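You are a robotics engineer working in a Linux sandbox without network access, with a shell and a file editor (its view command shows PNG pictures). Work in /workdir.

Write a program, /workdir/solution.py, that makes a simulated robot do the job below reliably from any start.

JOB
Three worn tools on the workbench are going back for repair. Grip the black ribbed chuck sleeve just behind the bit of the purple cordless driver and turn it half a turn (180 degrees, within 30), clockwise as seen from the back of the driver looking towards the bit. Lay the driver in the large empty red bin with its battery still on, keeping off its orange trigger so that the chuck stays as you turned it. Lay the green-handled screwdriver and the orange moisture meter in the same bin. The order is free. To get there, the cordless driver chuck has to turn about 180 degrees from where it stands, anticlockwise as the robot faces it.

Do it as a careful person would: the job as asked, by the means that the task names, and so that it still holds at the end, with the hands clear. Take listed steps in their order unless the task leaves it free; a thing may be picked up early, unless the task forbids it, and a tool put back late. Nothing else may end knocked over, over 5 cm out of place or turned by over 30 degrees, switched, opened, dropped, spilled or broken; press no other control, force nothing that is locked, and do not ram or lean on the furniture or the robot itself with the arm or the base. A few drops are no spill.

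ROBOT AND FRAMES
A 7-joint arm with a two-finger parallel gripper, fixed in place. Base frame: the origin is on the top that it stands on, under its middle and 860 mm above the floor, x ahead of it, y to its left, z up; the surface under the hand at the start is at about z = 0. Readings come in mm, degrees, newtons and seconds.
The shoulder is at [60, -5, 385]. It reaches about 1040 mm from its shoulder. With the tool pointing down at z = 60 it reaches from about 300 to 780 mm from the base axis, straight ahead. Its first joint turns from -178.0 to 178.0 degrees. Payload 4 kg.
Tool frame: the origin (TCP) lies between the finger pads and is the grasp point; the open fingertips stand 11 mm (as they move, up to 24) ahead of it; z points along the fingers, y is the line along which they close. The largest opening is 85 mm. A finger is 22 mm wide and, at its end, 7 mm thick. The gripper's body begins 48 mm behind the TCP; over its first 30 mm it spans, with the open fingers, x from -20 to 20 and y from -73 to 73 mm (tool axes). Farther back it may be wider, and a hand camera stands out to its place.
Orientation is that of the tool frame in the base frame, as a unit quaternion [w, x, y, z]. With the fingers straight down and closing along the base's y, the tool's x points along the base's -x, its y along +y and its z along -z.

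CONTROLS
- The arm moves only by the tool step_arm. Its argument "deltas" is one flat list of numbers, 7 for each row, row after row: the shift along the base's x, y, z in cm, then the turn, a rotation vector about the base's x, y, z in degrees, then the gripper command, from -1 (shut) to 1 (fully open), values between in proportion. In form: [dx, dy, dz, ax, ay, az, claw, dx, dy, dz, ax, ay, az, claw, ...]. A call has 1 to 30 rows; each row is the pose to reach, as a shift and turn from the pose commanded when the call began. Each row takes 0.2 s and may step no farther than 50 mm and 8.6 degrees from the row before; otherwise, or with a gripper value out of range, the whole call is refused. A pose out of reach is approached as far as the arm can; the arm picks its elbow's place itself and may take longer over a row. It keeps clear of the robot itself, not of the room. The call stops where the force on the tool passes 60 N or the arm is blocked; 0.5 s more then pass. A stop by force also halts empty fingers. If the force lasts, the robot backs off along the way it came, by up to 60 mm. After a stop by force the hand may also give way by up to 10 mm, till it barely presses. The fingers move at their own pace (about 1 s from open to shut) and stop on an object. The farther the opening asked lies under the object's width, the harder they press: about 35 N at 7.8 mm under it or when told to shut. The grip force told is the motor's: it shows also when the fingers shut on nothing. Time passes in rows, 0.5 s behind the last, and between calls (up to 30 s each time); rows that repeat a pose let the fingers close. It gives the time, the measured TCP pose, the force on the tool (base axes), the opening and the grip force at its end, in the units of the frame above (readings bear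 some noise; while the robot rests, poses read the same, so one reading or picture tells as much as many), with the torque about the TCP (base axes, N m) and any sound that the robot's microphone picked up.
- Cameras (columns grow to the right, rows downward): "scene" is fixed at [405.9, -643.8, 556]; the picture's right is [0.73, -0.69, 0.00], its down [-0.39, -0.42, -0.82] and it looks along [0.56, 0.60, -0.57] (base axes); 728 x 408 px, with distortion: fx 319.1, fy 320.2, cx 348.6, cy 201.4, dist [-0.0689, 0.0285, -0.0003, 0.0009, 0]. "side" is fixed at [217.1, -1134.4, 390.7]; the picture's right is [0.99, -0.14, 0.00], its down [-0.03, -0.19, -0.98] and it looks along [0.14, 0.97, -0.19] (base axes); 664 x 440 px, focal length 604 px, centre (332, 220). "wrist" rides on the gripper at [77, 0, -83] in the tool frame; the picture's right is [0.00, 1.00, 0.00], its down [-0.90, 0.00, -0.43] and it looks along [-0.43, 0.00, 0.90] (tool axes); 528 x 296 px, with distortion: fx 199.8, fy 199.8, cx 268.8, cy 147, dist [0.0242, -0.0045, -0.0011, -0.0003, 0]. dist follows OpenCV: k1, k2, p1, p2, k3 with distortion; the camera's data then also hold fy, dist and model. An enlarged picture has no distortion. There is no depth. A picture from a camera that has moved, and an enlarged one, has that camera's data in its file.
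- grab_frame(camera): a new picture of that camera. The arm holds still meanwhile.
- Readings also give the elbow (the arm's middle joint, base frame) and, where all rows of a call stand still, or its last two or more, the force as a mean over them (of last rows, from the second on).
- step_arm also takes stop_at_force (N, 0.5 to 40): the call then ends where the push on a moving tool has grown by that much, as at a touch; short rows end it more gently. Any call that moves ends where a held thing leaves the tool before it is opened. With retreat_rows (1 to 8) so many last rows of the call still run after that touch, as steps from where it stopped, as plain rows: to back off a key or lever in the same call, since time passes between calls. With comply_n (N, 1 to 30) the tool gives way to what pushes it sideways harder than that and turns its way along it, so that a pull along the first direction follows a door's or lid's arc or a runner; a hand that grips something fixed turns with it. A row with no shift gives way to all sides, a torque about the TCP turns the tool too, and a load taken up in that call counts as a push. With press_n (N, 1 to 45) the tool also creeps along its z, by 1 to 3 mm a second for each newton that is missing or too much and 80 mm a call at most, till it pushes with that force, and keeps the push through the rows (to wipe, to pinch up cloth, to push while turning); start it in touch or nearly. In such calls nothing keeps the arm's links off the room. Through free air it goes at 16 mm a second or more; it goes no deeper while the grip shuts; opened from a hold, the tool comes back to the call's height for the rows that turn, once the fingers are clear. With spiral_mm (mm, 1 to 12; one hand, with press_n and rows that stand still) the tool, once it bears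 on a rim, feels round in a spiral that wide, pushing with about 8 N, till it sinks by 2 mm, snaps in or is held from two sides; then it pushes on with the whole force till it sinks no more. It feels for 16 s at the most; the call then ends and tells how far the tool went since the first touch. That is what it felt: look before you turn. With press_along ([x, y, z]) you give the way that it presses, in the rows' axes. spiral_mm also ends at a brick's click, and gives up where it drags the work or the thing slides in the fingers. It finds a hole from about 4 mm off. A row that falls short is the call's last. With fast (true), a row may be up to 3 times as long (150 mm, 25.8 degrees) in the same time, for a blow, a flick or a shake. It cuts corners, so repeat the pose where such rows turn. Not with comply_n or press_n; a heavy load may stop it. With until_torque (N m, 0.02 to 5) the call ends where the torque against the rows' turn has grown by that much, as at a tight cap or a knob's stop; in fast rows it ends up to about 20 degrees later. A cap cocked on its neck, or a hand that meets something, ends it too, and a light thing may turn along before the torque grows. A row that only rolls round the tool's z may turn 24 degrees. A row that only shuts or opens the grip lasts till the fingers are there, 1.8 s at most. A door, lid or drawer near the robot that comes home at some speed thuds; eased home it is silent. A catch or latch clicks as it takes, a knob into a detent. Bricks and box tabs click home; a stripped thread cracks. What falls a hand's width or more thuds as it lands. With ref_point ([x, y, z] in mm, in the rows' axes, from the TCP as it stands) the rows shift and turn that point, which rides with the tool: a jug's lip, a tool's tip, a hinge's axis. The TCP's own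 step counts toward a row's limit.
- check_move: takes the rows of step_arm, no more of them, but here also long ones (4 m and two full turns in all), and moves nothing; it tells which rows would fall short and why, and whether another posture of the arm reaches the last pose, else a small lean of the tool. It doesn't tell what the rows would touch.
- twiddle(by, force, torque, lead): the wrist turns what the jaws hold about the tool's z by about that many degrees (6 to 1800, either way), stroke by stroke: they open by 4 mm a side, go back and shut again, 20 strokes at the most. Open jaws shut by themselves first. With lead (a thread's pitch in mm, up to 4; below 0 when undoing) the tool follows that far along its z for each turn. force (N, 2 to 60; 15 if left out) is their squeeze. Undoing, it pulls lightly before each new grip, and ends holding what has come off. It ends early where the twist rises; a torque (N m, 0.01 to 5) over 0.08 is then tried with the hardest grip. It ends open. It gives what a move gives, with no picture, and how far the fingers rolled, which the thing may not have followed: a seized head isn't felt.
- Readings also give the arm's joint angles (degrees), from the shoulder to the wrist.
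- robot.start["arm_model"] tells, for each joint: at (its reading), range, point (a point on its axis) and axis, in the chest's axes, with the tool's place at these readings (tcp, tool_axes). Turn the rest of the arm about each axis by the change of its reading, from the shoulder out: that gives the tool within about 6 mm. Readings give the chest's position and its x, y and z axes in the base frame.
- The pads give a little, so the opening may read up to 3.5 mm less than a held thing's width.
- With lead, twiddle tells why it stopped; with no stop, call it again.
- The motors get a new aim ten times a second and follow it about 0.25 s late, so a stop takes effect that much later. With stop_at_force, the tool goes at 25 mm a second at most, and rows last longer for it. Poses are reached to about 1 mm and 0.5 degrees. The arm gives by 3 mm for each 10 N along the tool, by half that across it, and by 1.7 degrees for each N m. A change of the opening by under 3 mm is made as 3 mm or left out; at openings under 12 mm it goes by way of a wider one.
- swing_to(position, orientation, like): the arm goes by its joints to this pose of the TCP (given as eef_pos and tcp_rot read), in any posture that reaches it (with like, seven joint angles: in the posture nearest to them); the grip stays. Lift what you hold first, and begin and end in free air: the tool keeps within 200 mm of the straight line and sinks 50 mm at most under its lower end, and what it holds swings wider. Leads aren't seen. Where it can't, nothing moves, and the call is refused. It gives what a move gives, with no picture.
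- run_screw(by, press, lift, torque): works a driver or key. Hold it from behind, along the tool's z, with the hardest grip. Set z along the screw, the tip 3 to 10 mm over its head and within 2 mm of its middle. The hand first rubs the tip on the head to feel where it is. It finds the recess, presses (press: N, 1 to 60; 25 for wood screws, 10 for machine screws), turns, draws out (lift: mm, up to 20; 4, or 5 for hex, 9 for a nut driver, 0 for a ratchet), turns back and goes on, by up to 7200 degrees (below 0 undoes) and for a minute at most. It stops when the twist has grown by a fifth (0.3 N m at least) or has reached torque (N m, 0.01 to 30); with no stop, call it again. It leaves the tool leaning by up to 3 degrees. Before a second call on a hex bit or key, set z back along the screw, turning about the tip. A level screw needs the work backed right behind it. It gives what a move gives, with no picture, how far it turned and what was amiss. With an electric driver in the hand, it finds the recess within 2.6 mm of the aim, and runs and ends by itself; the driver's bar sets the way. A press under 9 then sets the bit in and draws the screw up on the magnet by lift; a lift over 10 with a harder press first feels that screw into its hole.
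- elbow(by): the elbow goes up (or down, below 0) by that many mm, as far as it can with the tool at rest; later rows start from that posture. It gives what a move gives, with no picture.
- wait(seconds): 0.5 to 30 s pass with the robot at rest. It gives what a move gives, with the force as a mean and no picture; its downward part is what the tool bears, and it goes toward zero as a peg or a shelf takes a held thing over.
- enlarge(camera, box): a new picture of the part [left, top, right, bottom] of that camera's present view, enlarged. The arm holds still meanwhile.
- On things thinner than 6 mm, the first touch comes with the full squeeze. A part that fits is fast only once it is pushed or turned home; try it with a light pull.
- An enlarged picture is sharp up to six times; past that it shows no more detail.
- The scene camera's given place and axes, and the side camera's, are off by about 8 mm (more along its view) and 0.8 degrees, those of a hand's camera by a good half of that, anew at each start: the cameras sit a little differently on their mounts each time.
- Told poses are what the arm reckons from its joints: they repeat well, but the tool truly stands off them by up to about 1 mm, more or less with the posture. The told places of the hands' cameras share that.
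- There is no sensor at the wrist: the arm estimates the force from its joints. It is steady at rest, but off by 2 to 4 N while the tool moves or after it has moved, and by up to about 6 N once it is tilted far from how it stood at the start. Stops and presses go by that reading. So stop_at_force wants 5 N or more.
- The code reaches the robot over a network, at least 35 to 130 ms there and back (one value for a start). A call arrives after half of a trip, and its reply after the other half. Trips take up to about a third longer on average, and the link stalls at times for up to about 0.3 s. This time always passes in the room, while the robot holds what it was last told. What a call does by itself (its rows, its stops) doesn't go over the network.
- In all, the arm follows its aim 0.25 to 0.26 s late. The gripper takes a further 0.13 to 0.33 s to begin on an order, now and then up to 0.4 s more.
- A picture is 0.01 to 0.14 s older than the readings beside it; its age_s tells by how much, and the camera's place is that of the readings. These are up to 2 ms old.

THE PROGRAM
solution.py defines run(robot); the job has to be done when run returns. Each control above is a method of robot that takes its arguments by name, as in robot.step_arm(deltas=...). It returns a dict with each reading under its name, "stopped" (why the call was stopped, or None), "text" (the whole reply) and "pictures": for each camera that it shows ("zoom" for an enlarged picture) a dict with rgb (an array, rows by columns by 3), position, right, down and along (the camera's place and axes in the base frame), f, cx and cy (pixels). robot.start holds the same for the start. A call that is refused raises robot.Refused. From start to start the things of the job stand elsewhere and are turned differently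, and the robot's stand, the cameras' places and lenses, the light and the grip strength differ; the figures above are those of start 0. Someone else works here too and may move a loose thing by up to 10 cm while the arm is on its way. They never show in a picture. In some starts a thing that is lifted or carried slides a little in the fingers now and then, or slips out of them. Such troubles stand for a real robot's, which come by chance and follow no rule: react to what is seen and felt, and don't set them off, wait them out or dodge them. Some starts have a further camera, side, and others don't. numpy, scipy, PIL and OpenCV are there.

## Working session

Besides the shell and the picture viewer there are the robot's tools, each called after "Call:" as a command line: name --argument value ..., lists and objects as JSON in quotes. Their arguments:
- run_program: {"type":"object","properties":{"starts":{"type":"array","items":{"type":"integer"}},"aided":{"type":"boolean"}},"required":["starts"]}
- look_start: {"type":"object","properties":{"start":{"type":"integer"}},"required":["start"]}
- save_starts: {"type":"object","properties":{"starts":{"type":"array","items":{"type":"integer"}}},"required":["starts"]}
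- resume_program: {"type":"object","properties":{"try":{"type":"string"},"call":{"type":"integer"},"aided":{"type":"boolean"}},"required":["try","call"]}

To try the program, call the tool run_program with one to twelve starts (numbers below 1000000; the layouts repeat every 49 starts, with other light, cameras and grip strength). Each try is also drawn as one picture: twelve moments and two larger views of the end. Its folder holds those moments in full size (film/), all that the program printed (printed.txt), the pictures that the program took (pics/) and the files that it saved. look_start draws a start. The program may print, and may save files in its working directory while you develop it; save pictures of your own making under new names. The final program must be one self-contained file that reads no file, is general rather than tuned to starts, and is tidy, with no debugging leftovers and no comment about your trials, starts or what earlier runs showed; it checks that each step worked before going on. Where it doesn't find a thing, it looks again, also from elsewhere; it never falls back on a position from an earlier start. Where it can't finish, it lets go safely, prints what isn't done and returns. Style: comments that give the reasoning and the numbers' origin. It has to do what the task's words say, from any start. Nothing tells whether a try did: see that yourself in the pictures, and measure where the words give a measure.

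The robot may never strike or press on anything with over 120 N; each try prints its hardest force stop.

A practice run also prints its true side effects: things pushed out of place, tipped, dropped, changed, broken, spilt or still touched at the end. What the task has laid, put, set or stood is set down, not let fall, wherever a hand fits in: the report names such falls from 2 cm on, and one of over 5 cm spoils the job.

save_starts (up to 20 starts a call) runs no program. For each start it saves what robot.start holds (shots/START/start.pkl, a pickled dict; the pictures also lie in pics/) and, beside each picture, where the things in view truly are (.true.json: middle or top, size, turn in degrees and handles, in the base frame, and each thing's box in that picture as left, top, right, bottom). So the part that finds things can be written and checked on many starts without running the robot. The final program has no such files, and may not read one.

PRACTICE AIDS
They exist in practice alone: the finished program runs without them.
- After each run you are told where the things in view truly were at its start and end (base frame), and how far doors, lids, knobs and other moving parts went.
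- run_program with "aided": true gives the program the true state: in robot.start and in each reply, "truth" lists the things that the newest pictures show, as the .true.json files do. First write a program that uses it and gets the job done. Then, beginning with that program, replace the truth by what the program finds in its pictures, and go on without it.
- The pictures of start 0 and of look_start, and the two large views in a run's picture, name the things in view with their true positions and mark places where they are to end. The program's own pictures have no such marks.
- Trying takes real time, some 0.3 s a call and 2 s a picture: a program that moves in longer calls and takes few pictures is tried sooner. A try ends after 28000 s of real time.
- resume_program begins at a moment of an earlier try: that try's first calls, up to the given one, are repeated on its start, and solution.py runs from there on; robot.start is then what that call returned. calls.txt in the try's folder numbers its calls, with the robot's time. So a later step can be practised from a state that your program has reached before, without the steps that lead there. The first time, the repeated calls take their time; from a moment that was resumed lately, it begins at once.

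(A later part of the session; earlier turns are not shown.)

```bash
cd /workdir && cat src/a_geometry.py src/b_view.py src/c_models.py src/d_fit.py
```

```text
import collections
import contextlib
import copy
import functools
import itertools

import cv2
import numpy as np
from scipy import ndimage
from scipy.optimize import least_squares
from scipy.spatial import ConvexHull
from scipy.spatial.transform import Rotation

# Lengths are in mm, angles in degrees, forces in N.  A "pose" of a thing on the bench is
# (x, y, yaw) in the base frame; a pose of the tool is a TCP position p and a rotation matrix R.
X, Y, Z = np.eye(3)


class Trouble(Exception):
    """A step did not work out; the message says what was seen or felt."""


# ------------------------------------------------------------------------------------------
# Geometry
# ------------------------------------------------------------------------------------------

def turn(axis, degrees):
    """Rotation matrix about a unit axis."""
    x, y, z = axis
    k = np.array([[0, -z, y], [z, 0, -x], [-y, x, 0]])
    a = np.radians(degrees)
    return np.eye(3) + np.sin(a) * k + (1 - np.cos(a)) * k @ k


def rotvec(R):
    return Rotation.from_matrix(R).as_rotvec(degrees=True)


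def from_rotvec(v):
    return Rotation.from_rotvec(v, degrees=True).as_matrix()


def from_quaternion(q):
    return Rotation.from_quat(np.roll(q, -1)).as_matrix()


def wrap(degrees):
    return (degrees + 180) % 360 - 180


def heading(degrees):
    return np.array([np.cos(np.radians(degrees)), np.sin(np.radians(degrees)), 0])


def bearing(v):
    return np.degrees(np.arctan2(v[1], v[0]))


def placed(points, pose):
    """Points of a thing's own frame in the base frame, for the thing lying at this pose."""
    return np.asarray(points, float) @ turn(Z, pose[2]).T + (pose[0], pose[1], 0)


def compose(outer, inner):
    """The pose that `inner`, given in the frame of `outer`, has in the base frame."""
    x, y, _ = placed((inner[0], inner[1], 0), outer)
    return np.array([x, y, wrap(outer[2] + inner[2])])


def inverse(pose):
    return compose((0, 0, -pose[2]), (-pose[0], -pose[1], 0))


def blend(a, b, share):
    """The pose this share of the way from a to b, turning the shorter way."""
    return np.asarray(a) + share * np.array([b[0] - a[0], b[1] - a[1], wrap(b[2] - a[2])])


def apart(a, b, lever=80):
    """How far two poses differ in mm, a turn counting as its way at the end of this lever."""
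    return np.hypot(b[0] - a[0], b[1] - a[1]) + lever * np.radians(abs(wrap(b[2] - a[2])))


def box(x, y, z):
    """Corners of a box, from its three (low, high) spans."""
    return np.array(list(itertools.product(x, y, z)), float)


def rod(*rings):
    """Corners of a round part along x, from rings of (x, y, z, radius)."""
    a = np.radians(np.arange(0, 360, 30))
    return np.vstack([np.c_[np.full(12, x), y + r * np.cos(a), z + r * np.sin(a)]
                      for x, y, z, r in rings])


def hand(azimuth, lean=0, roll=0):
    """Tool orientation with the fingers down and the camera's side towards the azimuth.

    lean tips the wrist away from the camera's side, which keeps the pads upright;
    roll tips it sideways, about the level line of the azimuth."""
    return turn(Z, azimuth) @ turn(X, roll) @ turn(Y, -lean) @ np.diag([1.0, -1, -1])


def tip_ahead(gap):
    """How far the fingertips stand ahead of the TCP: 11 when open, 24 when shut, since each
    finger swings on a 57 mm link."""
    return np.sqrt(57.1 ** 2 - (gap / 2 - 5) ** 2) - 32


def finger_parts(gap):
    """Convex parts of both fingers and the palm in the tool frame, at this opening."""
    g, tip = gap / 2, tip_ahead(gap)
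    swing = np.arctan2(tip + 32, g - 5) - np.radians(49 + 6.8)
    knee = (30.6 + 31.7 * np.cos(swing), -83.5 + 31.7 * np.sin(swing))
    heel = (g + 25.7, tip - 51)

    def link(half_width, *joints):
        return np.vstack([box((-half_width, half_width), (y - 6, y + 6), (z - 6, z + 6))
                          for y, z in joints])

    finger = [np.vstack([box((-11, 11), (g, g + 7), (tip,)), box((-11, 11), (g, g + 14), (tip - 37,))]),
              link(14, (g + 7, tip - 38), heel), link(14, heel, knee),
              link(20, (g + 8, tip - 46), (13, -77))]
    return finger + [part * (1, -1, 1) for part in finger] + [box((-20, 20), (-36, 36), (-80, -48))]


SHOULDER = np.array([60.0, 0, 385])


def radius(p):
    """Level distance from the arm's first axis."""
    return np.hypot(p[0] - SHOULDER[0], p[1] - SHOULDER[1])


# ------------------------------------------------------------------------------------------
# Pictures
# ------------------------------------------------------------------------------------------

COLOURS = ("other", "orange", "red", "purple", "green", "dark", "dark or green", "grey", "steel")


class Camera:
    """What holds for all pictures of the wrist camera and is learnt from the first ones."""

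    def __init__(self):
        self.shift = np.zeros(3)      # true minus told place, in the camera's axes
        self.tilt = np.eye(3)         # turn from the told axes to the true ones
        self.wood = np.zeros(3)       # log colour of the bench: the reference for light and cast

    def set_mount(self, values):
        self.shift, self.tilt = np.array(values[:3]), from_rotvec(values[3:])


def ramp(value, low, high):
    """0 up to low, 1 from high on."""
    return np.clip((value - low) / (high - low), 0, 1)


class View:
    """One wrist picture without distortion, with the pixels that the hand hides marked."""

    def __init__(self, camera, picture, p, R, gap):
        self.camera = camera
        self.focal = np.array([picture["f"], picture.get("fy", picture["f"])], float)
        self.centre = np.array([picture["cx"], picture["cy"]], float)
        self.told_place = np.array(picture["position"], float)
        self.told_axes = np.array([picture[k] for k in ("right", "down", "along")], float)
        rgb = np.asarray(picture["rgb"], np.float32)
        seen = np.ones(rgb.shape[:2], np.float32)
        if picture.get("dist") is not None:
            K = np.array([[self.focal[0], 0, self.centre[0]], [0, self.focal[1], self.centre[1]], [0, 0, 1]])
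            rgb, seen = (cv2.undistort(a, K, np.array(picture["dist"], float)) for a in (rgb, seen))
        self.rgb = rgb
        self.in_frame = seen > 0.99
        self.blinds = [part @ R.T + p for part in finger_parts(gap)]
        self._votes = None

    def behind(self, parts):
        """The same picture with these convex parts counted as hiding the room, too."""
        view = copy.copy(self)
        view.blinds, view._votes = self.blinds + parts, None
        return view

    def forget(self):
        """Drop what was worked out with an earlier wood colour or mount."""
        self._votes = None

    @property
    def place(self):
        return self.told_place + self.camera.shift @ self.told_axes

    @property
    def axes(self):
        return self.camera.tilt @ self.told_axes

    def project(self, points):
        c = (points - self.place) @ self.axes.T
        return c[..., :2] / np.maximum(c[..., 2:], 5) * self.focal + self.centre

    def on_plane(self, pixels, height):
        """Where the rays through these pixels meet the level plane at this height."""
        flat = (np.asarray(pixels, float) - self.centre) / self.focal
        rays = np.concatenate([flat, np.ones_like(flat[..., :1])], -1) @ self.axes
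        return self.place + rays * (height - self.place[2]) / np.minimum(rays[..., 2:], -1e-3)

    def usable(self, margin=3):
        """Pixels that show the room; the margin, in mm at the fingers, is for the mount's error."""
        hidden = np.zeros(self.in_frame.shape, np.uint8)
        for part in self.blinds:
            corners = np.clip(self.project(part), -3000, 3000).astype(np.int32)
            cv2.fillConvexPoly(hidden, cv2.convexHull(corners), 1)
        grow = 2 * int(margin * self.focal[0] / 100) + 1      # the fingers are 100 mm away
        return self.in_frame & (cv2.dilate(hidden, np.ones((grow, grow), np.uint8)) == 0)

    def log_colour(self, blur=0.7):
        """Per pixel: log brightness, log red/green and log blue/green."""
        r, g, b = np.log(cv2.GaussianBlur(self.rgb, (0, 0), blur) + 8).transpose(2, 0, 1)
        return np.dstack([(r + g + b) / 3, r - g, b - g])

    def votes(self):
        """For each of COLOURS, an image from -1 (surely not) to 1 (surely); 0 where hidden.

        The limits lie halfway between the colours' clusters, measured against the bench's wood."""
        if self._votes is None:
            light, red, blue = (self.log_colour() - self.camera.wood).transpose(2, 0, 1)
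            cool = 0.88 * blue - 0.48 * red       # along the line from wood (0) to grey (0.25)
            rosy = 0.88 * red + 0.48 * blue       # across it
            grey = ramp(cool, 0.06, 0.18) * ramp(-abs(rosy), -0.17, -0.07)
            dark = grey * ramp(-light, 0.1, 0.4)
            green = ramp(-rosy, 0.09, 0.21) * ramp(-blue, -0.27, -0.15)
            warm = ramp(-blue - 0.3 * red, -0.11, -0.05)      # parts orange from red, even in a glare
            share = {
                "other": np.full(light.shape, 0.5),
                "orange": ramp(red + 0.2 * blue, 0.045, 0.11) * warm,
                "red": ramp(red, 0.12, 0.3) * (1 - warm) * ramp(-blue, -0.34, -0.26),
                "purple": ramp(rosy, 0.06, 0.16) * ramp(cool, 0.08, 0.24),
                "green": green * ramp(-light, -0.05, 0.15),
                "dark": dark,
                "dark or green": np.minimum(dark + green, 1) * ramp(-light, 0.05, 0.3),
                "grey": grey,
                "steel": 0.5 + 0.5 * ramp(cv2.morphologyEx(grey, cv2.MORPH_TOPHAT, np.ones((17, 17))), 0.1, 0.6),
            }
            usable = self.usable()
            self._votes = np.array([cv2.GaussianBlur(2 * share[c] - 1, (0, 0), 0.8) * usable
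                                    for c in COLOURS], np.float32), usable
        return self._votes

    def sample(self, image, points, outside=0):
        """The image's values where these points, an array of rows by columns by 3, appear."""
        uv = self.project(points).astype(np.float32)
        return cv2.remap(image, uv, None, cv2.INTER_LINEAR, borderValue=(outside,) * 4)


# ------------------------------------------------------------------------------------------
# The things of the job, as convex coloured parts measured in close pictures.  A part that sits
# on another is listed after it.
# ------------------------------------------------------------------------------------------

# The driver lies on its side.  Origin: its balance point in the handle; x towards the bit;
# y from the battery towards the motor.
CHUCK_AXIS = (85, 34)
DRIVER = [
    ("steel", rod((134, *CHUCK_AXIS, 3), (181, *CHUCK_AXIS, 3))),                  # bit
    ("orange", box((32, 47), (23, 48), (26, 42))),                                 # trigger
    ("dark", box((1, 16), (116, 147), (32, 44))),                                  # direction lever
    ("dark", rod((92, *CHUCK_AXIS, 19), (134, *CHUCK_AXIS, 12))),                  # chuck sleeve
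    ("dark", rod((70, *CHUCK_AXIS, 26), (91, *CHUCK_AXIS, 20))),                   # clutch ring
    ("purple", rod((-55, *CHUCK_AXIS, 30), (69, *CHUCK_AXIS, 30))),                # motor
    ("purple", box((-33, 53), (-70, -46), (3, 65))),                               # foot
    ("dark", np.vstack([box((-15, 27), (56,), (19, 49)), box((-25, 17), (-48,), (19, 49))])),   # handle
    ("dark", box((-58, -12), (65, 103), (50, 64))),                                # rear cap
    ("dark", box((-38, 58), (-126, -71), (1, 67))),                                # battery
    ("other", box((52, 63), (-112, -88), (18, 50))),                               # its latch
]

# Origin: the middle; x towards the pins.
METER = [
    ("other", box((57, 72), (-13, 13), (12, 16))),                                 # pins
    ("orange", box((-68, 57), (-27, 27), (2, 27))),                                # case
    ("grey", box((9, 38), (-23, 23), (27, 28))),                                   # display
    ("dark", np.vstack([box((-42, -33), (-8, 8), (28,)), box((-51, -42), (-8, 8), (57,))])),    # switch
]

# Origin: the middle of the handle; x towards the tip.
SCREWDRIVER = [
    ("steel", rod((56, 0, 15, 3), (156, 0, 15, 3))),                                # shaft
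    ("green", rod((-49, 0, 15, 7), (-44, 0, 15, 13), (-40, 0, 15, 14))),
    ("green", rod((40, 0, 15, 12), (56, 0, 15, 12))),
    ("dark or green", rod((-39, 0, 15, 14), (-30, 0, 15, 16), (12, 0, 15, 16), (39, 0, 15, 11))),
]

# Origin: the middle of the floor; y along the longer side.
BIN_HALF, BIN_WALL, BIN_RIM, BIN_FLOOR = np.array([150.0, 170.0]), 4, 70, 4
BIN = [("red", box((-BIN_HALF[0], BIN_HALF[0]), (-BIN_HALF[1], BIN_HALF[1]), (0, BIN_RIM)))]

MODELS = {"driver": DRIVER, "meter": METER, "screwdriver": SCREWDRIVER, "bin": BIN}
KEY_COLOUR = {"driver": "purple", "meter": "orange", "screwdriver": "green", "bin": "red"}
MAIN_COLOUR = dict(KEY_COLOUR, screwdriver="dark or green")
# Poses in which a thing looks much the same: end for end, or the bin with its sides swapped.
TWINS = {"driver": [(0, 0, 0)], "meter": [(0, 0, 0), (-10, 0, 180)],
         "screwdriver": [(0, 0, 0), (7, 0, 180)], "bin": [(0, 0, 0), (0, 0, 90)]}


# ------------------------------------------------------------------------------------------
# Finding a thing: draw its model into the picture and count the pixels whose colour agrees.
# ------------------------------------------------------------------------------------------

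LIKELY, SURE = 0.3, 0.5       # a thing in plain view scores 0.4 to 0.95, a look-alike less


@functools.cache
def footprints(name):
    """For each part the (low, high) corners of the ground that it, or what it sits on, stands over."""
    spans = [np.array([part.min(0), part.max(0)])[:, :2] for _, part in MODELS[name]]
    return np.array([next(host for host in spans if np.all((host[0] <= span.mean(0)) & (span.mean(0) <= host[1])))
                     for span in spans])


def draw(view, name, pose, height):
    """The model's colour index + 1 per pixel, the window of the picture that this covers, and
    the share of the model that lies within the frame.  Nearer parts are painted over farther ones."""
    colours, parts = zip(*MODELS[name])
    uv = view.project(placed(np.vstack(parts), pose) + height * Z)
    size = view.rgb.shape[1::-1]
    low = np.clip(np.floor(uv.min(0)), 0, size).astype(int)
    high = np.clip(np.ceil(uv.max(0)) + 1, 0, size).astype(int)
    label = np.zeros((high - low)[::-1], np.uint8)
    if label.size:
        fine = np.round((np.clip(uv, -3000, 3000) - low) * 16).astype(np.int32)
        corners = np.split(fine, np.cumsum([len(part) for part in parts]))
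        foot = placed(view.place, inverse(pose))[:2]
        away = np.linalg.norm(np.clip(foot, *footprints(name).transpose(1, 0, 2)) - foot, axis=1)
        for k in np.argsort(-away, kind="stable"):
            hull = cv2.convexHull(corners[k])
            hull -= 6 * np.sign(hull - hull.mean(0)).astype(np.int32)      # filling overshoots by that
            cv2.fillConvexPoly(label, hull, COLOURS.index(colours[k]) + 1, shift=4)
    return label, np.s_[low[1]:high[1], low[0]:high[0]], np.mean(np.all((uv > 0) & (uv < size), 1))


def tally(view, name, pose, height=0):
    """Per colour of the model: the sum of the votes and the pixels seen; and the share seen."""
    label, window, framed = draw(view, name, pose, height)
    votes, usable = view.votes()
    sums, counts = np.zeros((2, len(COLOURS)))
    if label.size == 0:
        return sums, counts, 0.0
    drawn = cv2.countNonZero(label)
    label *= usable[window]
    for colour in {c for c, _ in MODELS[name]} - {"other"}:
        k = COLOURS.index(colour)
        mask = cv2.compare(label, k + 1, cv2.CMP_EQ)
        counts[k] = cv2.countNonZero(mask)
        sums[k] = cv2.mean(votes[k][window], mask)[0] * counts[k]
    return sums, counts, framed * cv2.countNonZero(label) / max(drawn, 1)


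def agreement(views, name, pose, height=0):
    """The votes summed over the pictures."""
    return sum(tally(view, name, pose, height)[0].sum() for view in views)


def refine(views, name, pose, step=6.0, finest=0.35, height=0):
    """Climb to the best pose nearby, halving the step whenever no neighbour is better.  A step has
    to gain a little, lest the pose drift in a direction that the picture leaves open."""
    pose, best = np.array(pose, float), agreement(views, name, pose, height)
    moves = np.vstack([np.eye(3), -np.eye(3)]) * (1, 1, 0.7)      # 0.7 degrees are 1 mm at 80 mm
    while step >= finest:
        improved = False
        for move in moves:
            trial = compose(pose, move * step)
            score = agreement(views, name, trial, height)
            if score > best + 2e-4 * step * abs(best):
                pose, best, improved = trial, score, True
        if not improved:
            step /= 2
    return pose


def spill(view, name, pose, height):
    """The sum of votes for the thing's main colour just outside its outline, and their count."""
    label, window, _ = draw(view, name, pose, height)
    votes, usable = view.votes()
    inside = np.zeros(usable.shape, np.uint8)
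    inside[window] = label > 0
    pixel = np.linalg.norm(view.place - (pose[0], pose[1], height)) / view.focal[0]
    away = cv2.distanceTransform(1 - inside, cv2.DIST_L2, 3) * pixel
    ring = (away > 5) & (away < 15) & usable
    return votes[COLOURS.index(MAIN_COLOUR[name])][ring].sum(), ring.sum()


def quality(views, name, pose, height=0):
    """How well the thing is there, from -1 to 1, and the largest share of it that a picture shows.

    All colours together must agree, the key colour must be among them, and the outline must not
    run through something larger of the same colour."""
    results = [tally(view, name, pose, height) for view in views]
    sums, counts = (sum(r[k] for r in results) for k in (0, 1))
    key = COLOURS.index(KEY_COLOUR[name])
    if counts[key] < 10:
        return -1.0, 0.0
    outside, ring = np.sum([spill(view, name, pose, height) for view in views], 0)
    score = min(sums.sum() / counts.sum(), sums[key] / counts[key] + 0.4, -outside / max(ring, 1) + 0.1)
    return score, max(r[2] for r in results)


def guesses(view, name, height=0):
    """Rough poses that put a part of the key colour on a blob of that colour, best first."""
    key = KEY_COLOUR[name]
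    mask = (view.votes()[0][COLOURS.index(key)] > 0).astype(np.uint8)
    count, _, stats, middles = cv2.connectedComponentsWithStats(mask)
    least = {"driver": 600, "meter": 1200, "screwdriver": 60, "bin": 15000}[name]      # mm2
    anchors = [(part.min(0) + part.max(0)) / 2 for colour, part in MODELS[name] if colour == key]
    found = []
    for k in np.argsort(-stats[1:count, cv2.CC_STAT_AREA])[:8] + 1:
        spot = view.on_plane(middles[k], height + anchors[0][2])
        depth = (spot - view.place) @ view.axes[2]
        if stats[k, cv2.CC_STAT_AREA] * (depth / view.focal[0]) ** 2 < least or radius(spot) > 1200:
            continue
        poses = [compose((spot[0], spot[1], yaw), (-a[0], -a[1], 0))
                 for a in anchors for yaw in range(0, 360, 15)]
        scores = [agreement([view], name, pose, height) for pose in poses]
        found += [poses[i] for i in np.argsort(scores)[-2:]]
    return found


def settle(views, name, rough, height, least_seen, twins=((0, 0, 0),)):
    """The quality of the best pose that this rough one, or a twin of it, leads to; and that pose."""
    showing = [view for view in views if tally(view, name, rough, height)[2] > least_seen / 2]
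    if not showing:
        return -1.0, rough
    poses = [refine(showing, name, compose(rough, twin), 3.0, height=height) for twin in twins]
    pose = max(poses, key=lambda trial: agreement(showing, name, trial, height))
    score, seen = quality(showing, name, pose, height)
    return (score if seen > least_seen else -1.0), pose


def find(views, name, height=0, near=None, least_seen=0.6):
    """The pose of the thing in these pictures, or None.  With `near`, that pose is tried first."""
    if near is not None:
        score, pose = settle(views, name, near, height, least_seen)
        if score > SURE:
            return pose
    rough = []
    for view in views:
        for pose in guesses(view, name, height):
            pose = refine([view], name, pose, 12.0, 3.0, height)
            score, seen = quality([view], name, pose, height)
            rough.append((score * min(seen, 0.8), pose))
    rough.sort(key=lambda item: -item[0])
    score, pose = max((settle(views, name, pose, height, least_seen, TWINS[name]) for _, pose in rough[:3]),
                      key=lambda item: item[0], default=(-1, None))
    return pose if score > LIKELY else None
```

```bash
cd /workdir && cat src/e_map.py src/g_room.py dev/wrap.py dev/xlib.py dev/x3.py dev/mk.sh dev/xmk.sh
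```

```text
# ------------------------------------------------------------------------------------------
# Learning the light, the camera's mount and the rest of the bench from overlapping pictures
# ------------------------------------------------------------------------------------------

def learn_wood(camera, views):
    """The bench is the commonest warm but pale colour in the pictures."""
    colours = np.vstack([view.log_colour()[view.usable()][::7] for view in views])
    _, red, blue = colours.T
    warm = colours[(red - blue > 0.15) & (red < 0.35) & (blue < 0)]
    if len(warm) < 200:
        return
    wood = np.median(warm, 0)
    for _ in range(5):
        wood = np.median(warm[np.hypot(*(warm - wood)[:, 1:].T) < 0.1], 0)
    camera.wood = wood
    for view in views:
        view.forget()


def calibrate(camera, views):
    """Find the mount's error as the one under which the wood's grain, laid on z = 0, falls on
    itself in all pictures.  Coarse grain first, for a wide catch, then the fine grain."""
    spread = np.array([3, 3, 3, 0.3, 0.3, 0.3])          # the mount's stated error, per axis
    ground = grid_around(views, 450, 5)
    light, wood = [], []
    for view in views:
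        colour = view.log_colour(1.0) - camera.wood
        plain = (np.hypot(colour[..., 1], colour[..., 2]) < 0.13) & (abs(colour[..., 0]) < 0.6)
        wood.append(cv2.erode((plain & view.usable()).astype(np.float32), np.ones((7, 7))))
        light.append(colour[..., 0].astype(np.float32))
    mount = np.zeros(6)
    for blur in (2.5, 1.0):
        camera.set_mount(mount)
        grain = [masked_blur(a, w, blur) - masked_blur(a, w, 3 * blur) for a, w in zip(light, wood)]
        shown = np.array([view.sample(cv2.erode(w, np.ones((5, 5))), ground) > 0.99
                          for view, w in zip(views, wood)])
        shared = shown.sum(0) >= 2
        points, shown = ground[shared], shown[:, shared]
        if len(points) < 1000:
            return

        def mismatch(values):
            camera.set_mount(values)
            seen = np.array([ndimage.map_coordinates(g, view.project(points).T[::-1], order=1)
                             for view, g in zip(views, grain)])
            return (seen - (seen * shown).sum(0) / shown.sum(0))[shown]

        scale = 1.5 * np.median(abs(mismatch(mount)))

        def residuals(values):
            return np.r_[mismatch(values) / scale, values / spread]

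        def slopes(values):
            return np.array([(residuals(values + step) - residuals(values - step)) / (2 * step.sum())
                             for step in np.diag(spread / 6)]).T

        mount = least_squares(residuals, mount, slopes, loss="cauchy", f_scale=2,
                              x_scale=spread, max_nfev=12).x
    camera.set_mount(np.clip(mount, -4 * spread, 4 * spread))
    for view in views:
        view.forget()


def masked_blur(image, mask, sigma):
    return cv2.GaussianBlur(image * mask, (0, 0), sigma) / (cv2.GaussianBlur(mask, (0, 0), sigma) + 1e-6)


def grid_around(views, margin, cell):
    """Points of the plane z = 0 around the cameras' places, as rows (y) by columns (x) by 3."""
    places = np.array([view.place[:2] for view in views])
    low, high = places.min(0) - margin, places.max(0) + margin
    x, y = np.meshgrid(np.arange(low[0], high[0], cell), np.arange(low[1], high[1], cell))
    return np.dstack([x, y, np.zeros_like(x)])


# Heights tried for each pixel: the floor and shelves under the bench, its top, and things on it.
HEIGHTS = np.r_[-860, -650, -400, -200, 0:64:8, 64:140:10, 150:330:25].astype(np.float32)
TOP = 4


def pixel_heights(views, features, index):
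    """The height of what every second pixel of one picture shows: the one at which the
    neighbouring pictures look the same there."""
    view, own = views[index], features[index][::2, ::2]
    pixels = 2 * np.dstack(np.meshgrid(np.arange(own.shape[1]), np.arange(own.shape[0])))
    apart = np.array([np.linalg.norm(other.place - view.place) for other in views])
    neighbours = [k for k in np.argsort(apart) if apart[k] > 60][:6]
    cost = []
    for height in HEIGHTS:
        points, errors = view.on_plane(pixels, height).astype(np.float32), []
        for k in neighbours:
            other = views[k].sample(features[k], points)
            both = ((other[..., 3] > 0.99) & (own[..., 3] > 0.99)).astype(np.float32)
            weight = cv2.blur(both, (5, 5)) + 1e-6
            change = (other - own)[..., :3] * both[..., None]
            change[..., 0] -= 0.85 * cv2.blur(change[..., 0], (5, 5)) / weight * both    # gloss differs
            error = cv2.blur(np.minimum(abs(change).sum(2), 0.2), (5, 5)) / weight
            errors.append(np.where((weight > 0.5) & (both > 0), error, np.nan))
        best = np.sort(errors, 0)[:3]                    # the others may have the spot hidden
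        count = np.isfinite(best).sum(0)
        cost.append(np.where(count > 0, np.nansum(best, 0) / np.maximum(count, 1), np.nan))
    cost = np.array(cost, np.float32)
    light, red, blue = own[..., 0], own[..., 1] / 1.5, own[..., 2] / 1.5
    cool, rosy = 0.88 * blue - 0.48 * red, 0.88 * red + 0.48 * blue
    wood = (abs(rosy) < 0.06) & (abs(cool) < 0.1)
    concrete = (abs(rosy) < 0.06) & (cool > 0.1) & (cool < 0.3) & (light > -0.5)
    compared = np.isfinite(cost)
    usual = cost[TOP][wood & compared[TOP]]
    cost = np.minimum(np.nan_to_num(cost / (np.median(usual) if usual.size else 0.02), nan=5), 5)
    cost = np.where(compared, cost, np.median(cost, 0))
    # Where the grain says little, colour does: wood is likely the top, concrete the floor.
    cost[:TOP] += np.where(concrete, -0.3, np.where(wood, 0.3, 2))
    cost[TOP] += np.where(wood, -0.15, 1)
    cost[TOP:] += 0.001 * HEIGHTS[TOP:, None, None]
    return np.where(compared[TOP], HEIGHTS[smoothest(cost)], np.nan).astype(np.float32)


def smoothest(cost, step=0.25, jump=1.2):
    """Semi-global matching: the cheapest label per pixel when changing labels costs too."""
    total = np.zeros_like(cost)
    for axis, way in itertools.product((1, 2), (1, -1)):
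        lines, sums = (np.moveaxis(a, axis, 0)[::way] for a in (cost, total))
        run = np.zeros_like(lines[0])
        for line, out in zip(lines, sums):
            run -= run.min(0)
            best = np.minimum(run, jump)
            best[1:] = np.minimum(best[1:], run[:-1] + step)
            best[:-1] = np.minimum(best[:-1], run[1:] + step)
            run = line + best
            out += run
    return total.argmin(0)


CELL = 5


class Bench:
    """A map of all that is not part of the job: its height, and the bench's front edge."""

    def __init__(self, views, poses):
        features, covered = [], []
        for view in views:
            things = np.zeros(view.in_frame.shape, np.uint8)
            for name, pose in poses.items():
                label, window, _ = draw(view, name, pose, 0)
                things[window] |= label
            things = cv2.dilate(things, np.ones((9, 9), np.uint8)) > 0
            colour = (view.log_colour(1.0) - view.camera.wood) * (1, 1.5, 1.5)
            features.append(np.dstack([colour, view.usable() & ~things]).astype(np.float32))
            covered.append((things & view.usable())[::2, ::2].astype(np.float32))
        surfaces = [pixel_heights(views, features, k) for k in range(len(views))]
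        ground = grid_around(views, 450, CELL)

        def seen(images, level, outside):
            return np.array([cv2.remap(image, (view.project(ground + level * Z) / 2).astype(np.float32), None,
                                       cv2.INTER_NEAREST, borderValue=outside) for view, image in zip(views, images)])

        # Each picture votes on each point of a column: seen through, on a surface, or behind one.
        # Behind a thing of the job the bench is taken as bare unless another picture objects.
        levels = np.r_[10:140:6, 150:330:25]
        clear, solid = [], []
        for level in levels:
            above = seen(surfaces, level, np.nan) - level
            through = (above < 0).sum(0) + 0.2 * seen(covered, level, 0).sum(0)
            on, behind = ((above >= 0) & (above < 30)).sum(0), (above >= 30).sum(0)
            clear.append((through > 0) & (through >= on + 0.4 * behind))
            solid.append((on >= 2) & (on > 2 * through))
        clear = np.array(clear)
        clear[:-1] &= clear[1:]
        tops = np.r_[0, levels[1:]]
        height = np.maximum(tops[np.where(clear.any(0), clear.argmax(0), -1)],
                            np.where(solid, tops[:, None, None], 0).max(0) * ~clear[0])
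        # Nails and the like are too thin to be seen, so tall things count as a fifth taller.
        height = cv2.medianBlur(np.where(height > 60, 1.2 * height, height).astype(np.float32), 3)
        # Low specks of under 15 cm2 are mismatches, in the shadow of a thing or at the bench's edge.
        _, labels, stats, _ = cv2.connectedComponentsWithStats((height > 0).astype(np.uint8))
        height[(stats[labels, cv2.CC_STAT_AREA] * CELL ** 2 < 1500) & (height < 45)] = 0
        self.low, self.height = ground[0, 0], height
        on_top = seen(surfaces, 0, np.nan)
        past_it = np.sign((on_top < 0).sum(0) - (on_top == 0).sum(0)) * (height == 0)
        self.outward, self.edge = front_edge(ground, past_it)

    def inland(self, points):
        """How far each point lies behind the front edge."""
        return self.edge - np.asarray(points)[..., :2] @ self.outward


def front_edge(points, votes):
    """The straight line that best parts the points where one sees past the bench (vote 1) from
    those on its top (-1), as its outward normal and its distance from the origin."""
    points, votes = points[votes != 0][::3, :2], votes[votes != 0][::3]
    best = 0, X[:2], np.inf
    for way in range(360):
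        outward = heading(way)[:2]
        along = points @ outward
        order = np.argsort(-along)
        sums = np.cumsum(votes[order])
        if sums.max() > best[0]:
            best = sums.max(), outward, along[order[sums.argmax()]]
    return best[1:]


# ------------------------------------------------------------------------------------------
# Clearance
# ------------------------------------------------------------------------------------------

FAR = 60.0      # no clearance counts for more than this
STEEP = 3       # heights are known better than places, so a gap above or below counts thrice

SOLIDS = {name: [part for _, part in model] for name, model in MODELS.items()}
SOLIDS["bin's outline"] = SOLIDS["bin"]
SOLIDS["bin"] = [wall * (side, side, 1) for side in (1, -1) for wall in (
    box((BIN_HALF[0] - BIN_WALL, BIN_HALF[0]), (-BIN_HALF[1], BIN_HALF[1]), (0, BIN_RIM)),
    box((-BIN_HALF[0], BIN_HALF[0]), (BIN_HALF[1] - BIN_WALL, BIN_HALF[1]), (0, BIN_RIM)))]

# Behind the palm, in the tool frame: the round wrist, the camera, a block opposite, a second camera.
HAND_BODY = [rod((-78, 0, 0, 42), (-310, 0, 0, 46))[:, ::-1], box((36, 98), (-16, 16), (-125, -78)),
             box((-58, -36), (-20, 20), (-120, -80)), box((30, 82), (-46, 46), (-168, -143))]


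def skin(parts, spacing):
    """Points about this far apart on the edges and diagonals of convex parts."""
    points = list(parts)
    for part in parts:
        for corners in ConvexHull(part).simplices:
            for a, b in itertools.combinations(part[corners], 2):
                points.append(np.linspace(a, b, int(np.linalg.norm(b - a) / spacing) + 2))
    points = np.vstack(points)
    return points[np.unique(points // (0.7 * spacing), axis=0, return_index=True)[1]]


@functools.cache
def skin_of(name):
    return skin(SOLIDS[name], {"meter": 7, "screwdriver": 8}.get(name, 14))


@functools.cache
def hand_skin(gap):
    return np.vstack([skin(finger_parts(gap), 8), skin(HAND_BODY, 16)])


def hand_at(p, R, gap):
    return hand_skin(round(gap)) @ R.T + p


class Field:
    """The distance from a solid (negative inside), which is given as levels by rows by columns
    of cells, the first of them at `low`."""

    def __init__(self, solid, low, cell):
        def depth(mask):
            return np.minimum(cv2.distanceTransform(mask.astype(np.uint8), cv2.DIST_L2, 5), FAR) * cell

        self.low, self.cell = low, cell
        self.values = np.array([np.minimum(depth(~layer) - depth(layer) - cell / 2, FAR) for layer in solid])
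        for values in (self.values, self.values[::-1]):
            for beyond, layer in zip(values, values[1:]):
                np.minimum(layer, np.maximum(beyond, -cell) + STEEP * cell, out=layer)

    def __call__(self, points):
        cells = ((points - self.low) / self.cell + 0.5).astype(int)
        return self.values.take(np.ravel_multi_index(np.moveaxis(cells, -1, 0)[::-1], self.values.shape, "clip"))


@functools.cache
def field_of(name, cell=2):
    corners = np.vstack(SOLIDS[name])
    low, high = at_height(corners.min(0) - FAR - 4, 0), corners.max(0) + (FAR + 4, FAR + 4, FAR / STEEP + 6)
    solid = np.zeros(((high - low) // cell).astype(int)[::-1], bool)
    for part in SOLIDS[name]:
        first, last = (((bound - low) // cell).astype(int) for bound in (part.min(0), part.max(0) + 2 * cell))
        cells = np.mgrid[tuple(map(slice, first, last))].reshape(3, -1).T
        faces = ConvexHull(part).equations
        inside = np.all((low + cells * cell) @ faces[:, :3].T + faces[:, 3] < 0.5, 1)
        solid[tuple(cells[inside].T[::-1])] = True
    return Field(solid, low, cell)


@functools.lru_cache(1)
def furniture(bench):
    return Field(np.arange(0, 400, CELL)[:, None, None] < bench.height, bench.low, CELL)


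class Room:
    """The bench with the things of the job at given poses: as they are, or as they will be."""

    def __init__(self, bench, poses, reserved=()):
        self.bench, self.poses, self.reserved = bench, poses, list(reserved)

    def having(self, poses):
        return Room(self.bench, {**self.poses, **poses}, self.reserved)

    def reserving(self, solids):
        """With more (name, pose) pairs to keep clear of."""
        return Room(self.bench, self.poses, self.reserved + list(solids))

    def floor(self, pose):
        """The height of what a thing at this pose lies on."""
        inside = np.all(abs(compose(inverse(self.poses["bin"]), pose)[:2]) < BIN_HALF)
        return BIN_FLOOR * inside

    def base(self, name, pose=None):
        return 0 if name.startswith("bin") else self.floor(self.poses[name] if pose is None else pose)

    def in_bin(self, name):
        """Whether all of the thing lies within the bin's outline."""
        points = placed(skin_of(name), compose(inverse(self.poses["bin"]), self.poses[name]))
        return bool(np.all(abs(points[:, :2]) < BIN_HALF + 3))

    def distance(self, points, name, pose):
        local = placed(points, inverse(pose)) - self.base(name, pose) * Z
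        return field_of(name)(local).min(-1)

    def clearance(self, points, *skip):
        """The least distance of each set of points from the furniture and the things not skipped."""
        least = furniture(self.bench)(points).min(-1)
        for name, pose in [item for item in self.poses.items() if item[0] not in skip] + self.reserved:
            least = np.minimum(least, self.distance(points, name, pose))
        return least

    def room_for(self, name, poses, *skip, lift=0):
        """The clearance that the thing would have at each of these poses."""
        points = skin_of(name) + (self.base(name, poses[0]) + lift) * Z
        return np.concatenate([self.clearance(np.array([placed(points, pose) for pose in poses[k:k + 200]]), name, *skip)
                               for k in range(0, len(poses), 200)])


_run = run
def run(robot):
    import pickle, time, traceback
    np.set_printoptions(precision=1, suppress=True, linewidth=220)
    log = open('log.txt', 'w'); T = {}; S = dict(t=0, job=None, n=0); data = []
    def L(*a): print('%5.0f' % S['t'], *a, file=log, flush=True)
    def tp(n):
        try:
            if n == 'driver':
                c = T['cordless driver chuck']; return compose((c['pivot'][0], c['pivot'][1], bearing(c['axis'])), (-99, -85, 0))
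            if n == 'meter': t = T['moisture meter']; return np.array([*t['centre'][:2], wrap(t['yaw'] + 90)])
            if n == 'screwdriver': t = T['cross screwdriver']; return np.array([*t['handles'][0][:2], t['yaw']])
            t = T['bad parts bin']; return np.array([*t['top'][:2], t['yaw']])
        except KeyError: return None
    TN = dict(driver='cordless driver', meter='moisture meter', screwdriver='cross screwdriver')
    def err(n, pose):
        t = tp(n)
        if t is None or pose is None: return ''
        e = compose(inverse(t), pose)
        if n == 'bin' and abs(e[2]) > 90: e[2] = wrap(e[2] + 180)
        x = T.get(TN.get(n), {})
        return 'err %s' % e + (' z%.0f tilt%.0f' % (x['centre'][2], x['tilt']) if x else '')
    class Proxy:
        Refused = robot.Refused; start = robot.start
        def __getattr__(s, k):
            def call(**kw):
                r = getattr(robot, k)(**kw); S['t'] = r.get('time', S['t']); S['last'] = r if 'eef_pos' in r else S.get('last'); S['n'] += 1
                for t in r.get('truth') or []: T[t['name']] = t
                for line in r['text'].split('\n'):
                    if 'heard' in line: L('   HEARD', line, '#%d' % S['n'])
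                if k in ('grab_frame', 'enlarge'):
                    a = S['job'].arm; pic = dict(list(r['pictures'].values())[0]); 
                    data.append(dict(pic=pic, p=a.p, R=a.R, gap=a.gap, t=S['t'], true={n: tp(n) for n in MODELS}, T=dict(T), call=S['n']))
                elif r['stopped'] or 'out of reach' in r['text']:
                    L('   stop:', r['stopped'] or r['text'][-150:], 'p', r['eef_pos'], 'F', r['wrist_force'], 'q', r['joint angles'], 'gap', r['finger_gap'])
                return r
            return call
    for t in robot.start.get('truth') or []: T[t['name']] = t
    def fmt(a):
        if isinstance(a, Move): return 'score %.0f ' % a.score + (fmt(a.grasp) + ' way %d to %s target %s' % (len(a.way or []), a.way[-1] if a.way else None, a.target) if a.grasp else '')
        if isinstance(a, Grasp): return '%s spot %s az %.0f lean %.0f open %.0f' % (a.name, np.array(a.spot[:2]), a.azimuth, a.lean, a.opening)
        return a if isinstance(a, str) else ''
    def hook(name, before=False, after=None):
        f = getattr(Job, name)
        def g(self, *a, **k):
            S['job'] = self
            if before: L(name.upper(), '#%d' % S['n'], *[fmt(x) for x in a])
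            try: r = f(self, *a, **k)
            except Trouble as e:
                if before and not getattr(e, 'told', 0): L('  TROUBLE', e); e.told = 1
                raise
            if after: after(self, r, *a)
            return r
        setattr(Job, name, g)
    def st(tag):
        def f(self, r, *a):
            l = S['last']; L('  ', tag, 'p', self.arm.p, 'att', np.array(attitude(self.arm.R)), 'F', l['wrist_force'], 'gap', l['finger_gap'], 'q3,7 %.0f %.0f' % (l['joint angles'][2], l['joint angles'][6]), 'M', l['moment'], 'turned %.0f true %s' % (self.turned, T.get('cordless driver chuck', {}).get('now')) if self.turned > 3 else '', err(self.held.name, self.poses[self.held.name]) if self.held else '')
        return f
    def located(self, r, name, views, *a):
        data[-1].setdefault('located', []).append((name, self.poses.get(name), self.height_of(name) if name != 'bin' else 0, r, a, dict(self.poses), self.held.name if self.held else None))
        L('     see', name, 'pic', len(data) - 1, r, err(name, r))
    def surveyed(self, r):
        L('mount', self.arm.camera.shift, rotvec(self.arm.camera.tilt), 'edge', self.bench.outward, self.bench.edge)
    for n in ('carry', 'drag', 'turn_chuck', 'search', 'let_go', 'inspect'): hook(n, True)
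    hook('survey', True, surveyed); hook('locate', False, located); hook('glimpse', False, lambda self, r, name, view: located(self, r, name, [view], 0.015))
    for n in ('shut', 'slide', 'fly', 'lower', 'release'): hook(n, False, st(n))
    _plan = plan_work_place
    def plan(*a):
        t = time.process_time(); r = _plan(*a); L('WORK PLACE', r[0], r[1], [i for i, p in enumerate(PACKINGS) if p is r[2]], '%.0fs' % (time.process_time() - t)); return r
    globals()['plan_work_place'] = plan
    try: _run(Proxy())
    except Exception: traceback.print_exc(file=log); print('CRASH', traceback.format_exc()[-300:])
    j = S['job']; c = j.arm.camera
    L('END turned', j.turned, 'true', T.get('cordless driver chuck', {}).get('now'), 'home', j.home, j.poses, 'cpu %.0f' % time.process_time())
    pickle.dump(dict(data=data, first=dict(pic=robot.start['pictures']['wrist'], p=robot.start['eef_pos'], rot=robot.start['tcp_rot'], gap=robot.start['finger_gap']), cam=c.__dict__, bench=j.bench.__dict__ if j.bench else None), open('data.pkl', 'wb'))
    log.close()

class Spy:
    def __init__(s, robot):
        s.r = robot; s.start = robot.start; s.Refused = robot.Refused; s.T = {}; s.pop = False; s.note(robot.start)
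    def note(s, r):
        for t in r.get('truth') or []:
            if t['name'] != 'battery pack' or t['centre'][2] < 45 or s.T.get('cordless driver', {}).get('centre', [0, 0, 0])[2] > 45 and t['centre'][2] != 84: s.T[t['name']] = t
        if 'eef_pos' in r: s.last = r
        if 'heard' in r['text']:
            print('   ', [l for l in r['text'].split('\n') if 'heard' in l]); s.pop |= 'pop' in r['text']
    def __getattr__(s, k):
        def call(**kw):
            r = getattr(s.r, k)(**kw); s.note(r); return r
        return call
    def pose(s):
        c = s.T['cordless driver chuck']; return compose((c['pivot'][0], c['pivot'][1], bearing(c['axis'])), (-99, -85, 0))
    def say(s, *tag):
        r = s.last; d = s.T['cordless driver']; print(*tag, r['eef_pos'], 'F', r.get('mean force', r['wrist_force']), 'gap', r['finger_gap'], s.pose(), 'tilt', d['tilt'], 'POP' * s.pop)
np.set_printoptions(precision=1, suppress=True, linewidth=220)

def goto_driver(S, arm, cands):
    """aided: take the first grasp that is within reach"""
    start = bearing(arm.p - SHOULDER)
    for aside in (0, 40, -40, 80):
        if 'cordless driver chuck' in S.T: break
        arm.swing(*camera_over(SHOULDER + 620 * heading(start + aside), 470)); arm.look()
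    pose = S.pose()
    def ok(g):
        p, R = g.tool(pose); return within_reach(p, R) and within_reach(p + 50 * Z, R) and np.linalg.norm(wrist_of(p, R) - SHOULDER) < 705
    g = next(g for g in cands if ok(g)); p, R = g.tool(pose); arm.opening = g.opening
    arm.swing(*drawn_in(p + 300 * Z, R)); arm.travel(p + 55 * Z, R); arm.look(); pose = S.pose(); p, R = g.tool(pose)
    arm.move([(p + 55 * Z, R), (p, R)], 10, guard=10); arm.grip(0)
    print('r %.0f lean %.0f az %.0f gap %.1f force %.0f' % (radius(pose), g.lean, g.azimuth, arm.gap, S.last['grasp_force']))
    return g, pose
def run(robot):
    S = Spy(robot); arm = Arm(S)
    g, pose = goto_driver(S, arm, CHUCK_GRASPS)
    d = heading(pose[2] + 40); z = [0.0]
    def go(step, n): S.step_arm(deltas=np.ravel([[*(d * step * i / 10), 0, 0, 0, -1] for i in range(1, n + 1)]).tolist())
    def height(h):
        S.step_arm(deltas=np.ravel([[0, 0, (h - z[0]) * i / 120, 0, 0, 0, -1] for i in range(1, 13)] + [[0, 0, (h - z[0]) / 10, 0, 0, 0, -1]] * 2).tolist()); z[0] = h
        return 'dz %g Fz %.0f chuck z %s' % (h, S.last['wrist_force'][2], S.T['cordless driver chuck']['centre'][2])
    first = [7, -2][:: 1 if int(abs(robot.start['eef_pos'][2]) * 10) % 3 else -1]
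    done = []
    for h, step in [(h, s) for s in (2, 5) for h in first] + [(0.5, 2), (0.5, 5)]:
        note = height(h)
        for k in range(5):
            go(step, 40 // step)
            if S.pop: print('ok', done, 'POP', note, step * 5, 'mm/s pass', k); return
            go(-2, 20)
            if S.pop: print('ok', done, 'POP going back', note, 'pass', k); return
        done.append((note, step * 5))
    print('no pop', done)
#!/bin/bash
cd /workdir; if [ "$1" = final ]; then cat src/0_head.py src/[a-z]_*.py > solution.py; else cat src/[a-z]_*.py dev/wrap.py > solution.py; fi; python3 -m py_compile solution.py && rm -rf __pycache__ && wc -l solution.py
#!/bin/bash
cd /workdir; cat src/[a-z]_*.py dev/xlib.py $1 > solution.py; python3 -m py_compile solution.py && rm -rf __pycache__
```

```bash
cd /workdir && ls runs | sed 's/_start.*//' | uniq -c | tr '\n' ' '; echo; grep -l -i "pop" runs/*/printed.txt runs/*/log.txt 2>/dev/null | head -60; ls dev; cat dev/lg.py; python3 dev/lg.py 025_start3 | cut -c1-200 | tail -20
```

```text
      1 002       1 004       1 005       1 006       1 007       8 008       6 009       2 010       1 011       1 012       1 013       1 014       1 015       1 016       1 017       1 018       1 019       6 020       1 021       4 022       4 023       1 024      10 025       6 026 
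runs/015_start0/printed.txt
runs/016_start0/printed.txt
runs/018_start0/printed.txt
runs/020_start0/printed.txt
runs/020_start2/printed.txt
runs/020_start3/printed.txt
runs/020_start36/printed.txt
runs/020_start4/printed.txt
runs/020_start6/printed.txt
runs/021_start3/printed.txt
runs/022_start11/printed.txt
runs/022_start3/printed.txt
runs/022_start4/printed.txt
runs/022_start8/printed.txt
runs/026_start0/printed.txt
runs/026_start10/printed.txt
runs/026_start11/printed.txt
runs/026_start3/printed.txt
runs/026_start4/printed.txt
runs/026_start8/printed.txt
runs/025_start3/log.txt
base.py
bench10.pkl
bench24.pkl
bench33.pkl
bench37.pkl
bench7.pkl
bench9.pkl
calib.pkl
cls.pkl
common.py
e1.py
e2.py
e3.py
e4.py
e5.py
e6.py
ed.py
h1.py
h2.py
h3.py
k1.py
lay.py
lg.py
m1.png
m2.png
mk.sh
mont.py
o1.txt
o2.txt
p1.py
p10.py
p2.py
p3.py
p4.py
p5.py
p6.py
p7.py
p8.py
p9.py
pack.py
r1.py
r2.py
r3.py
r4.py
r5.py
r6.py
sim.py
t1.py
t2.py
t3.py
t4.py
t5.py
tq.py
v1.py
v2.py
wrap.py
x1.py
x2.py
x3.py
xlib.py
xmk.sh
"""short view of logs: python3 dev/lg.py [-v] run..."""
import sys, re
v = '-v' in sys.argv
for run in [a for a in sys.argv[1:] if a != '-v']:
    print('==', run)
    for l in open(f'runs/{run}/log.txt'):
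        l = l.rstrip()
        if l.startswith('chest'): 
            if ' p [' in l: print('        ', l[l.index(' p ['):])
            continue
        m = re.search(r'err \[(.*?)\]', l); e = [abs(float(x)) for x in m.group(1).split()] if m else [0, 0, 0]
        big = max(e[:2]) > 4.5 or e[2] > 3.5
        w = l.split()
        if len(w) < 2: continue
        if w[1] == 'see' and not big and ('None' not in l or int(w[4]) < 4): continue
        if w[1] == 'INSPECT' or w[1] == 'LET_GO' or w[1] == 'mount': continue
        q = re.search(r'q3,7 (\S+) (\S+)', l)
        if w[1] in ('shut', 'slide', 'fly', 'lower', 'release') and not v and not big and abs(float(q.group(1))) < 50 and abs(float(q.group(2))) < 160: continue
        l = re.sub(r'\s+', ' ', l).replace('[ ', '[')
        l = re.sub(r'stopped in row (\d+): the force on the tool changed.*? got', r'row \1 force', l)
        l = re.sub(r" \{'.*\}", '', l)
        print(l[:210])
 128 TROUBLE the meter does not show under the hand as it should
 142 CARRY #55 score 13 meter spot [8 0] az 0 lean -13 open 76 way 1 to [348.4 354.6 142.9] target [198.4 384.6 142.9]
 156 shut p [343.6 359.7 25.7] att [142.5 -12.9 0.1] F [-0.1, -0.1, 0.0] gap 56.2 q3,7 -54 20 M [0.18, 0.12, 0.19] err [-3.2 -0.4 -0.1] z14 tilt0
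 156 slide p [343.6 359.7 25.7] att [142.5 -12.9 0.1] F [-0.1, -0.1, 0.0] gap 56.2 q3,7 -54 20 M [0.18, 0.12, 0.19] err [-3.9 -2.6 -0.4] z14 tilt0
 162 fly p [188.4 389.1 49.3] att [142.7 -12.9 -0.1] F [-0.7, -0.7, -1.2] gap 56.2 q3,7 -57 -1 M [0.18, 0.23, 0.01] err [-4.1 -2.1 -0.3] z38 tilt0
 166 stop: row 6 force p [189.0, 390.0, 26.1] F [-1.1, 1.0, -1.1] q [46.9, 72.8, -55.0, 106.4, 80.4, 65.6, -2.0] gap 56.2
 166 lower p [189. 390. 26.1] att [142.7 -13.3 -0.2] F [-1.1, 1.0, -1.1] gap 56.2 q3,7 -55 -2 M [-0.03, 0.07, 0.09] err [-3.4 -1.6 0.3] z14 tilt0
 168 release p [189. 390. 26.2] att [142.7 -13.3 -0.2] F [-1.0, 1.3, 0.1] gap 70.6 q3,7 -55 -2 M [-0.11, 0.09, 0.08]
 189 DRAG #79 score 24 bin spot [148. 46.7] az 90 lean 0 open 30 way 2 to [478.1 448.7 -141.3] target None
 201 shut p [432.3 391.4 76. ] att [-52. 0.3 0.2] F [-0.5, -0.3, 0.9] gap 3.9 q3,7 52 -57 M [0.14, 0.13, -0.1] err [0.7 1. 0.2]
 206 slide p [391.9 320.5 76.2] att [-51.2 -0.1 -0. ] F [0.9, -0.6, -0.1] gap 3.9 q3,7 51 -43 M [0.22, 0.36, 0.19] err [0.7 1. -0.2]
 208 release p [391.9 320.5 76.2] att [-51.2 -0.1 -0. ] F [1.0, -0.9, -0.2] gap 30.0 q3,7 51 -43 M [0.21, 0.41, 0.14]
 224 CARRY #92 score 18 screwdriver spot [15 0] az 0 lean -13 open 54 way 1 to [153.5 182.6 39.2] target [526.7 458.4 92.8]
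 249 fly p [524.6 474. 96.8] att [92. -13. -0.1] F [-0.9, -0.1, -0.3] gap 33.5 q3,7 -46 30 M [-0.17, 0.03, 0.07] err [-2.3 -1.5 4.4] z112 tilt34
 249 see screwdriver pic 31 None
 269 CARRY #113 score 13 meter spot [8 0] az 0 lean 0 open 76 way 1 to [195.8 384.5 143. ] target [597.9 422.9 79.8]
 318 DRAG #136 score 25 driver spot [110 85] az 0 lean 0 open 57 way 2 to [133.8 677.5 -134.8] target None
 390 HEARD heard: pop #150
 404 DRAG #157 score 24 bin spot [148. 46.7] az 90 lean 0 open 30 way 2 to [521.1 504.2 -141.2] target None
 431 END turned 0.4486947262227372 true -0.3 home [520.1 518.7 -141.8] cpu 44
```

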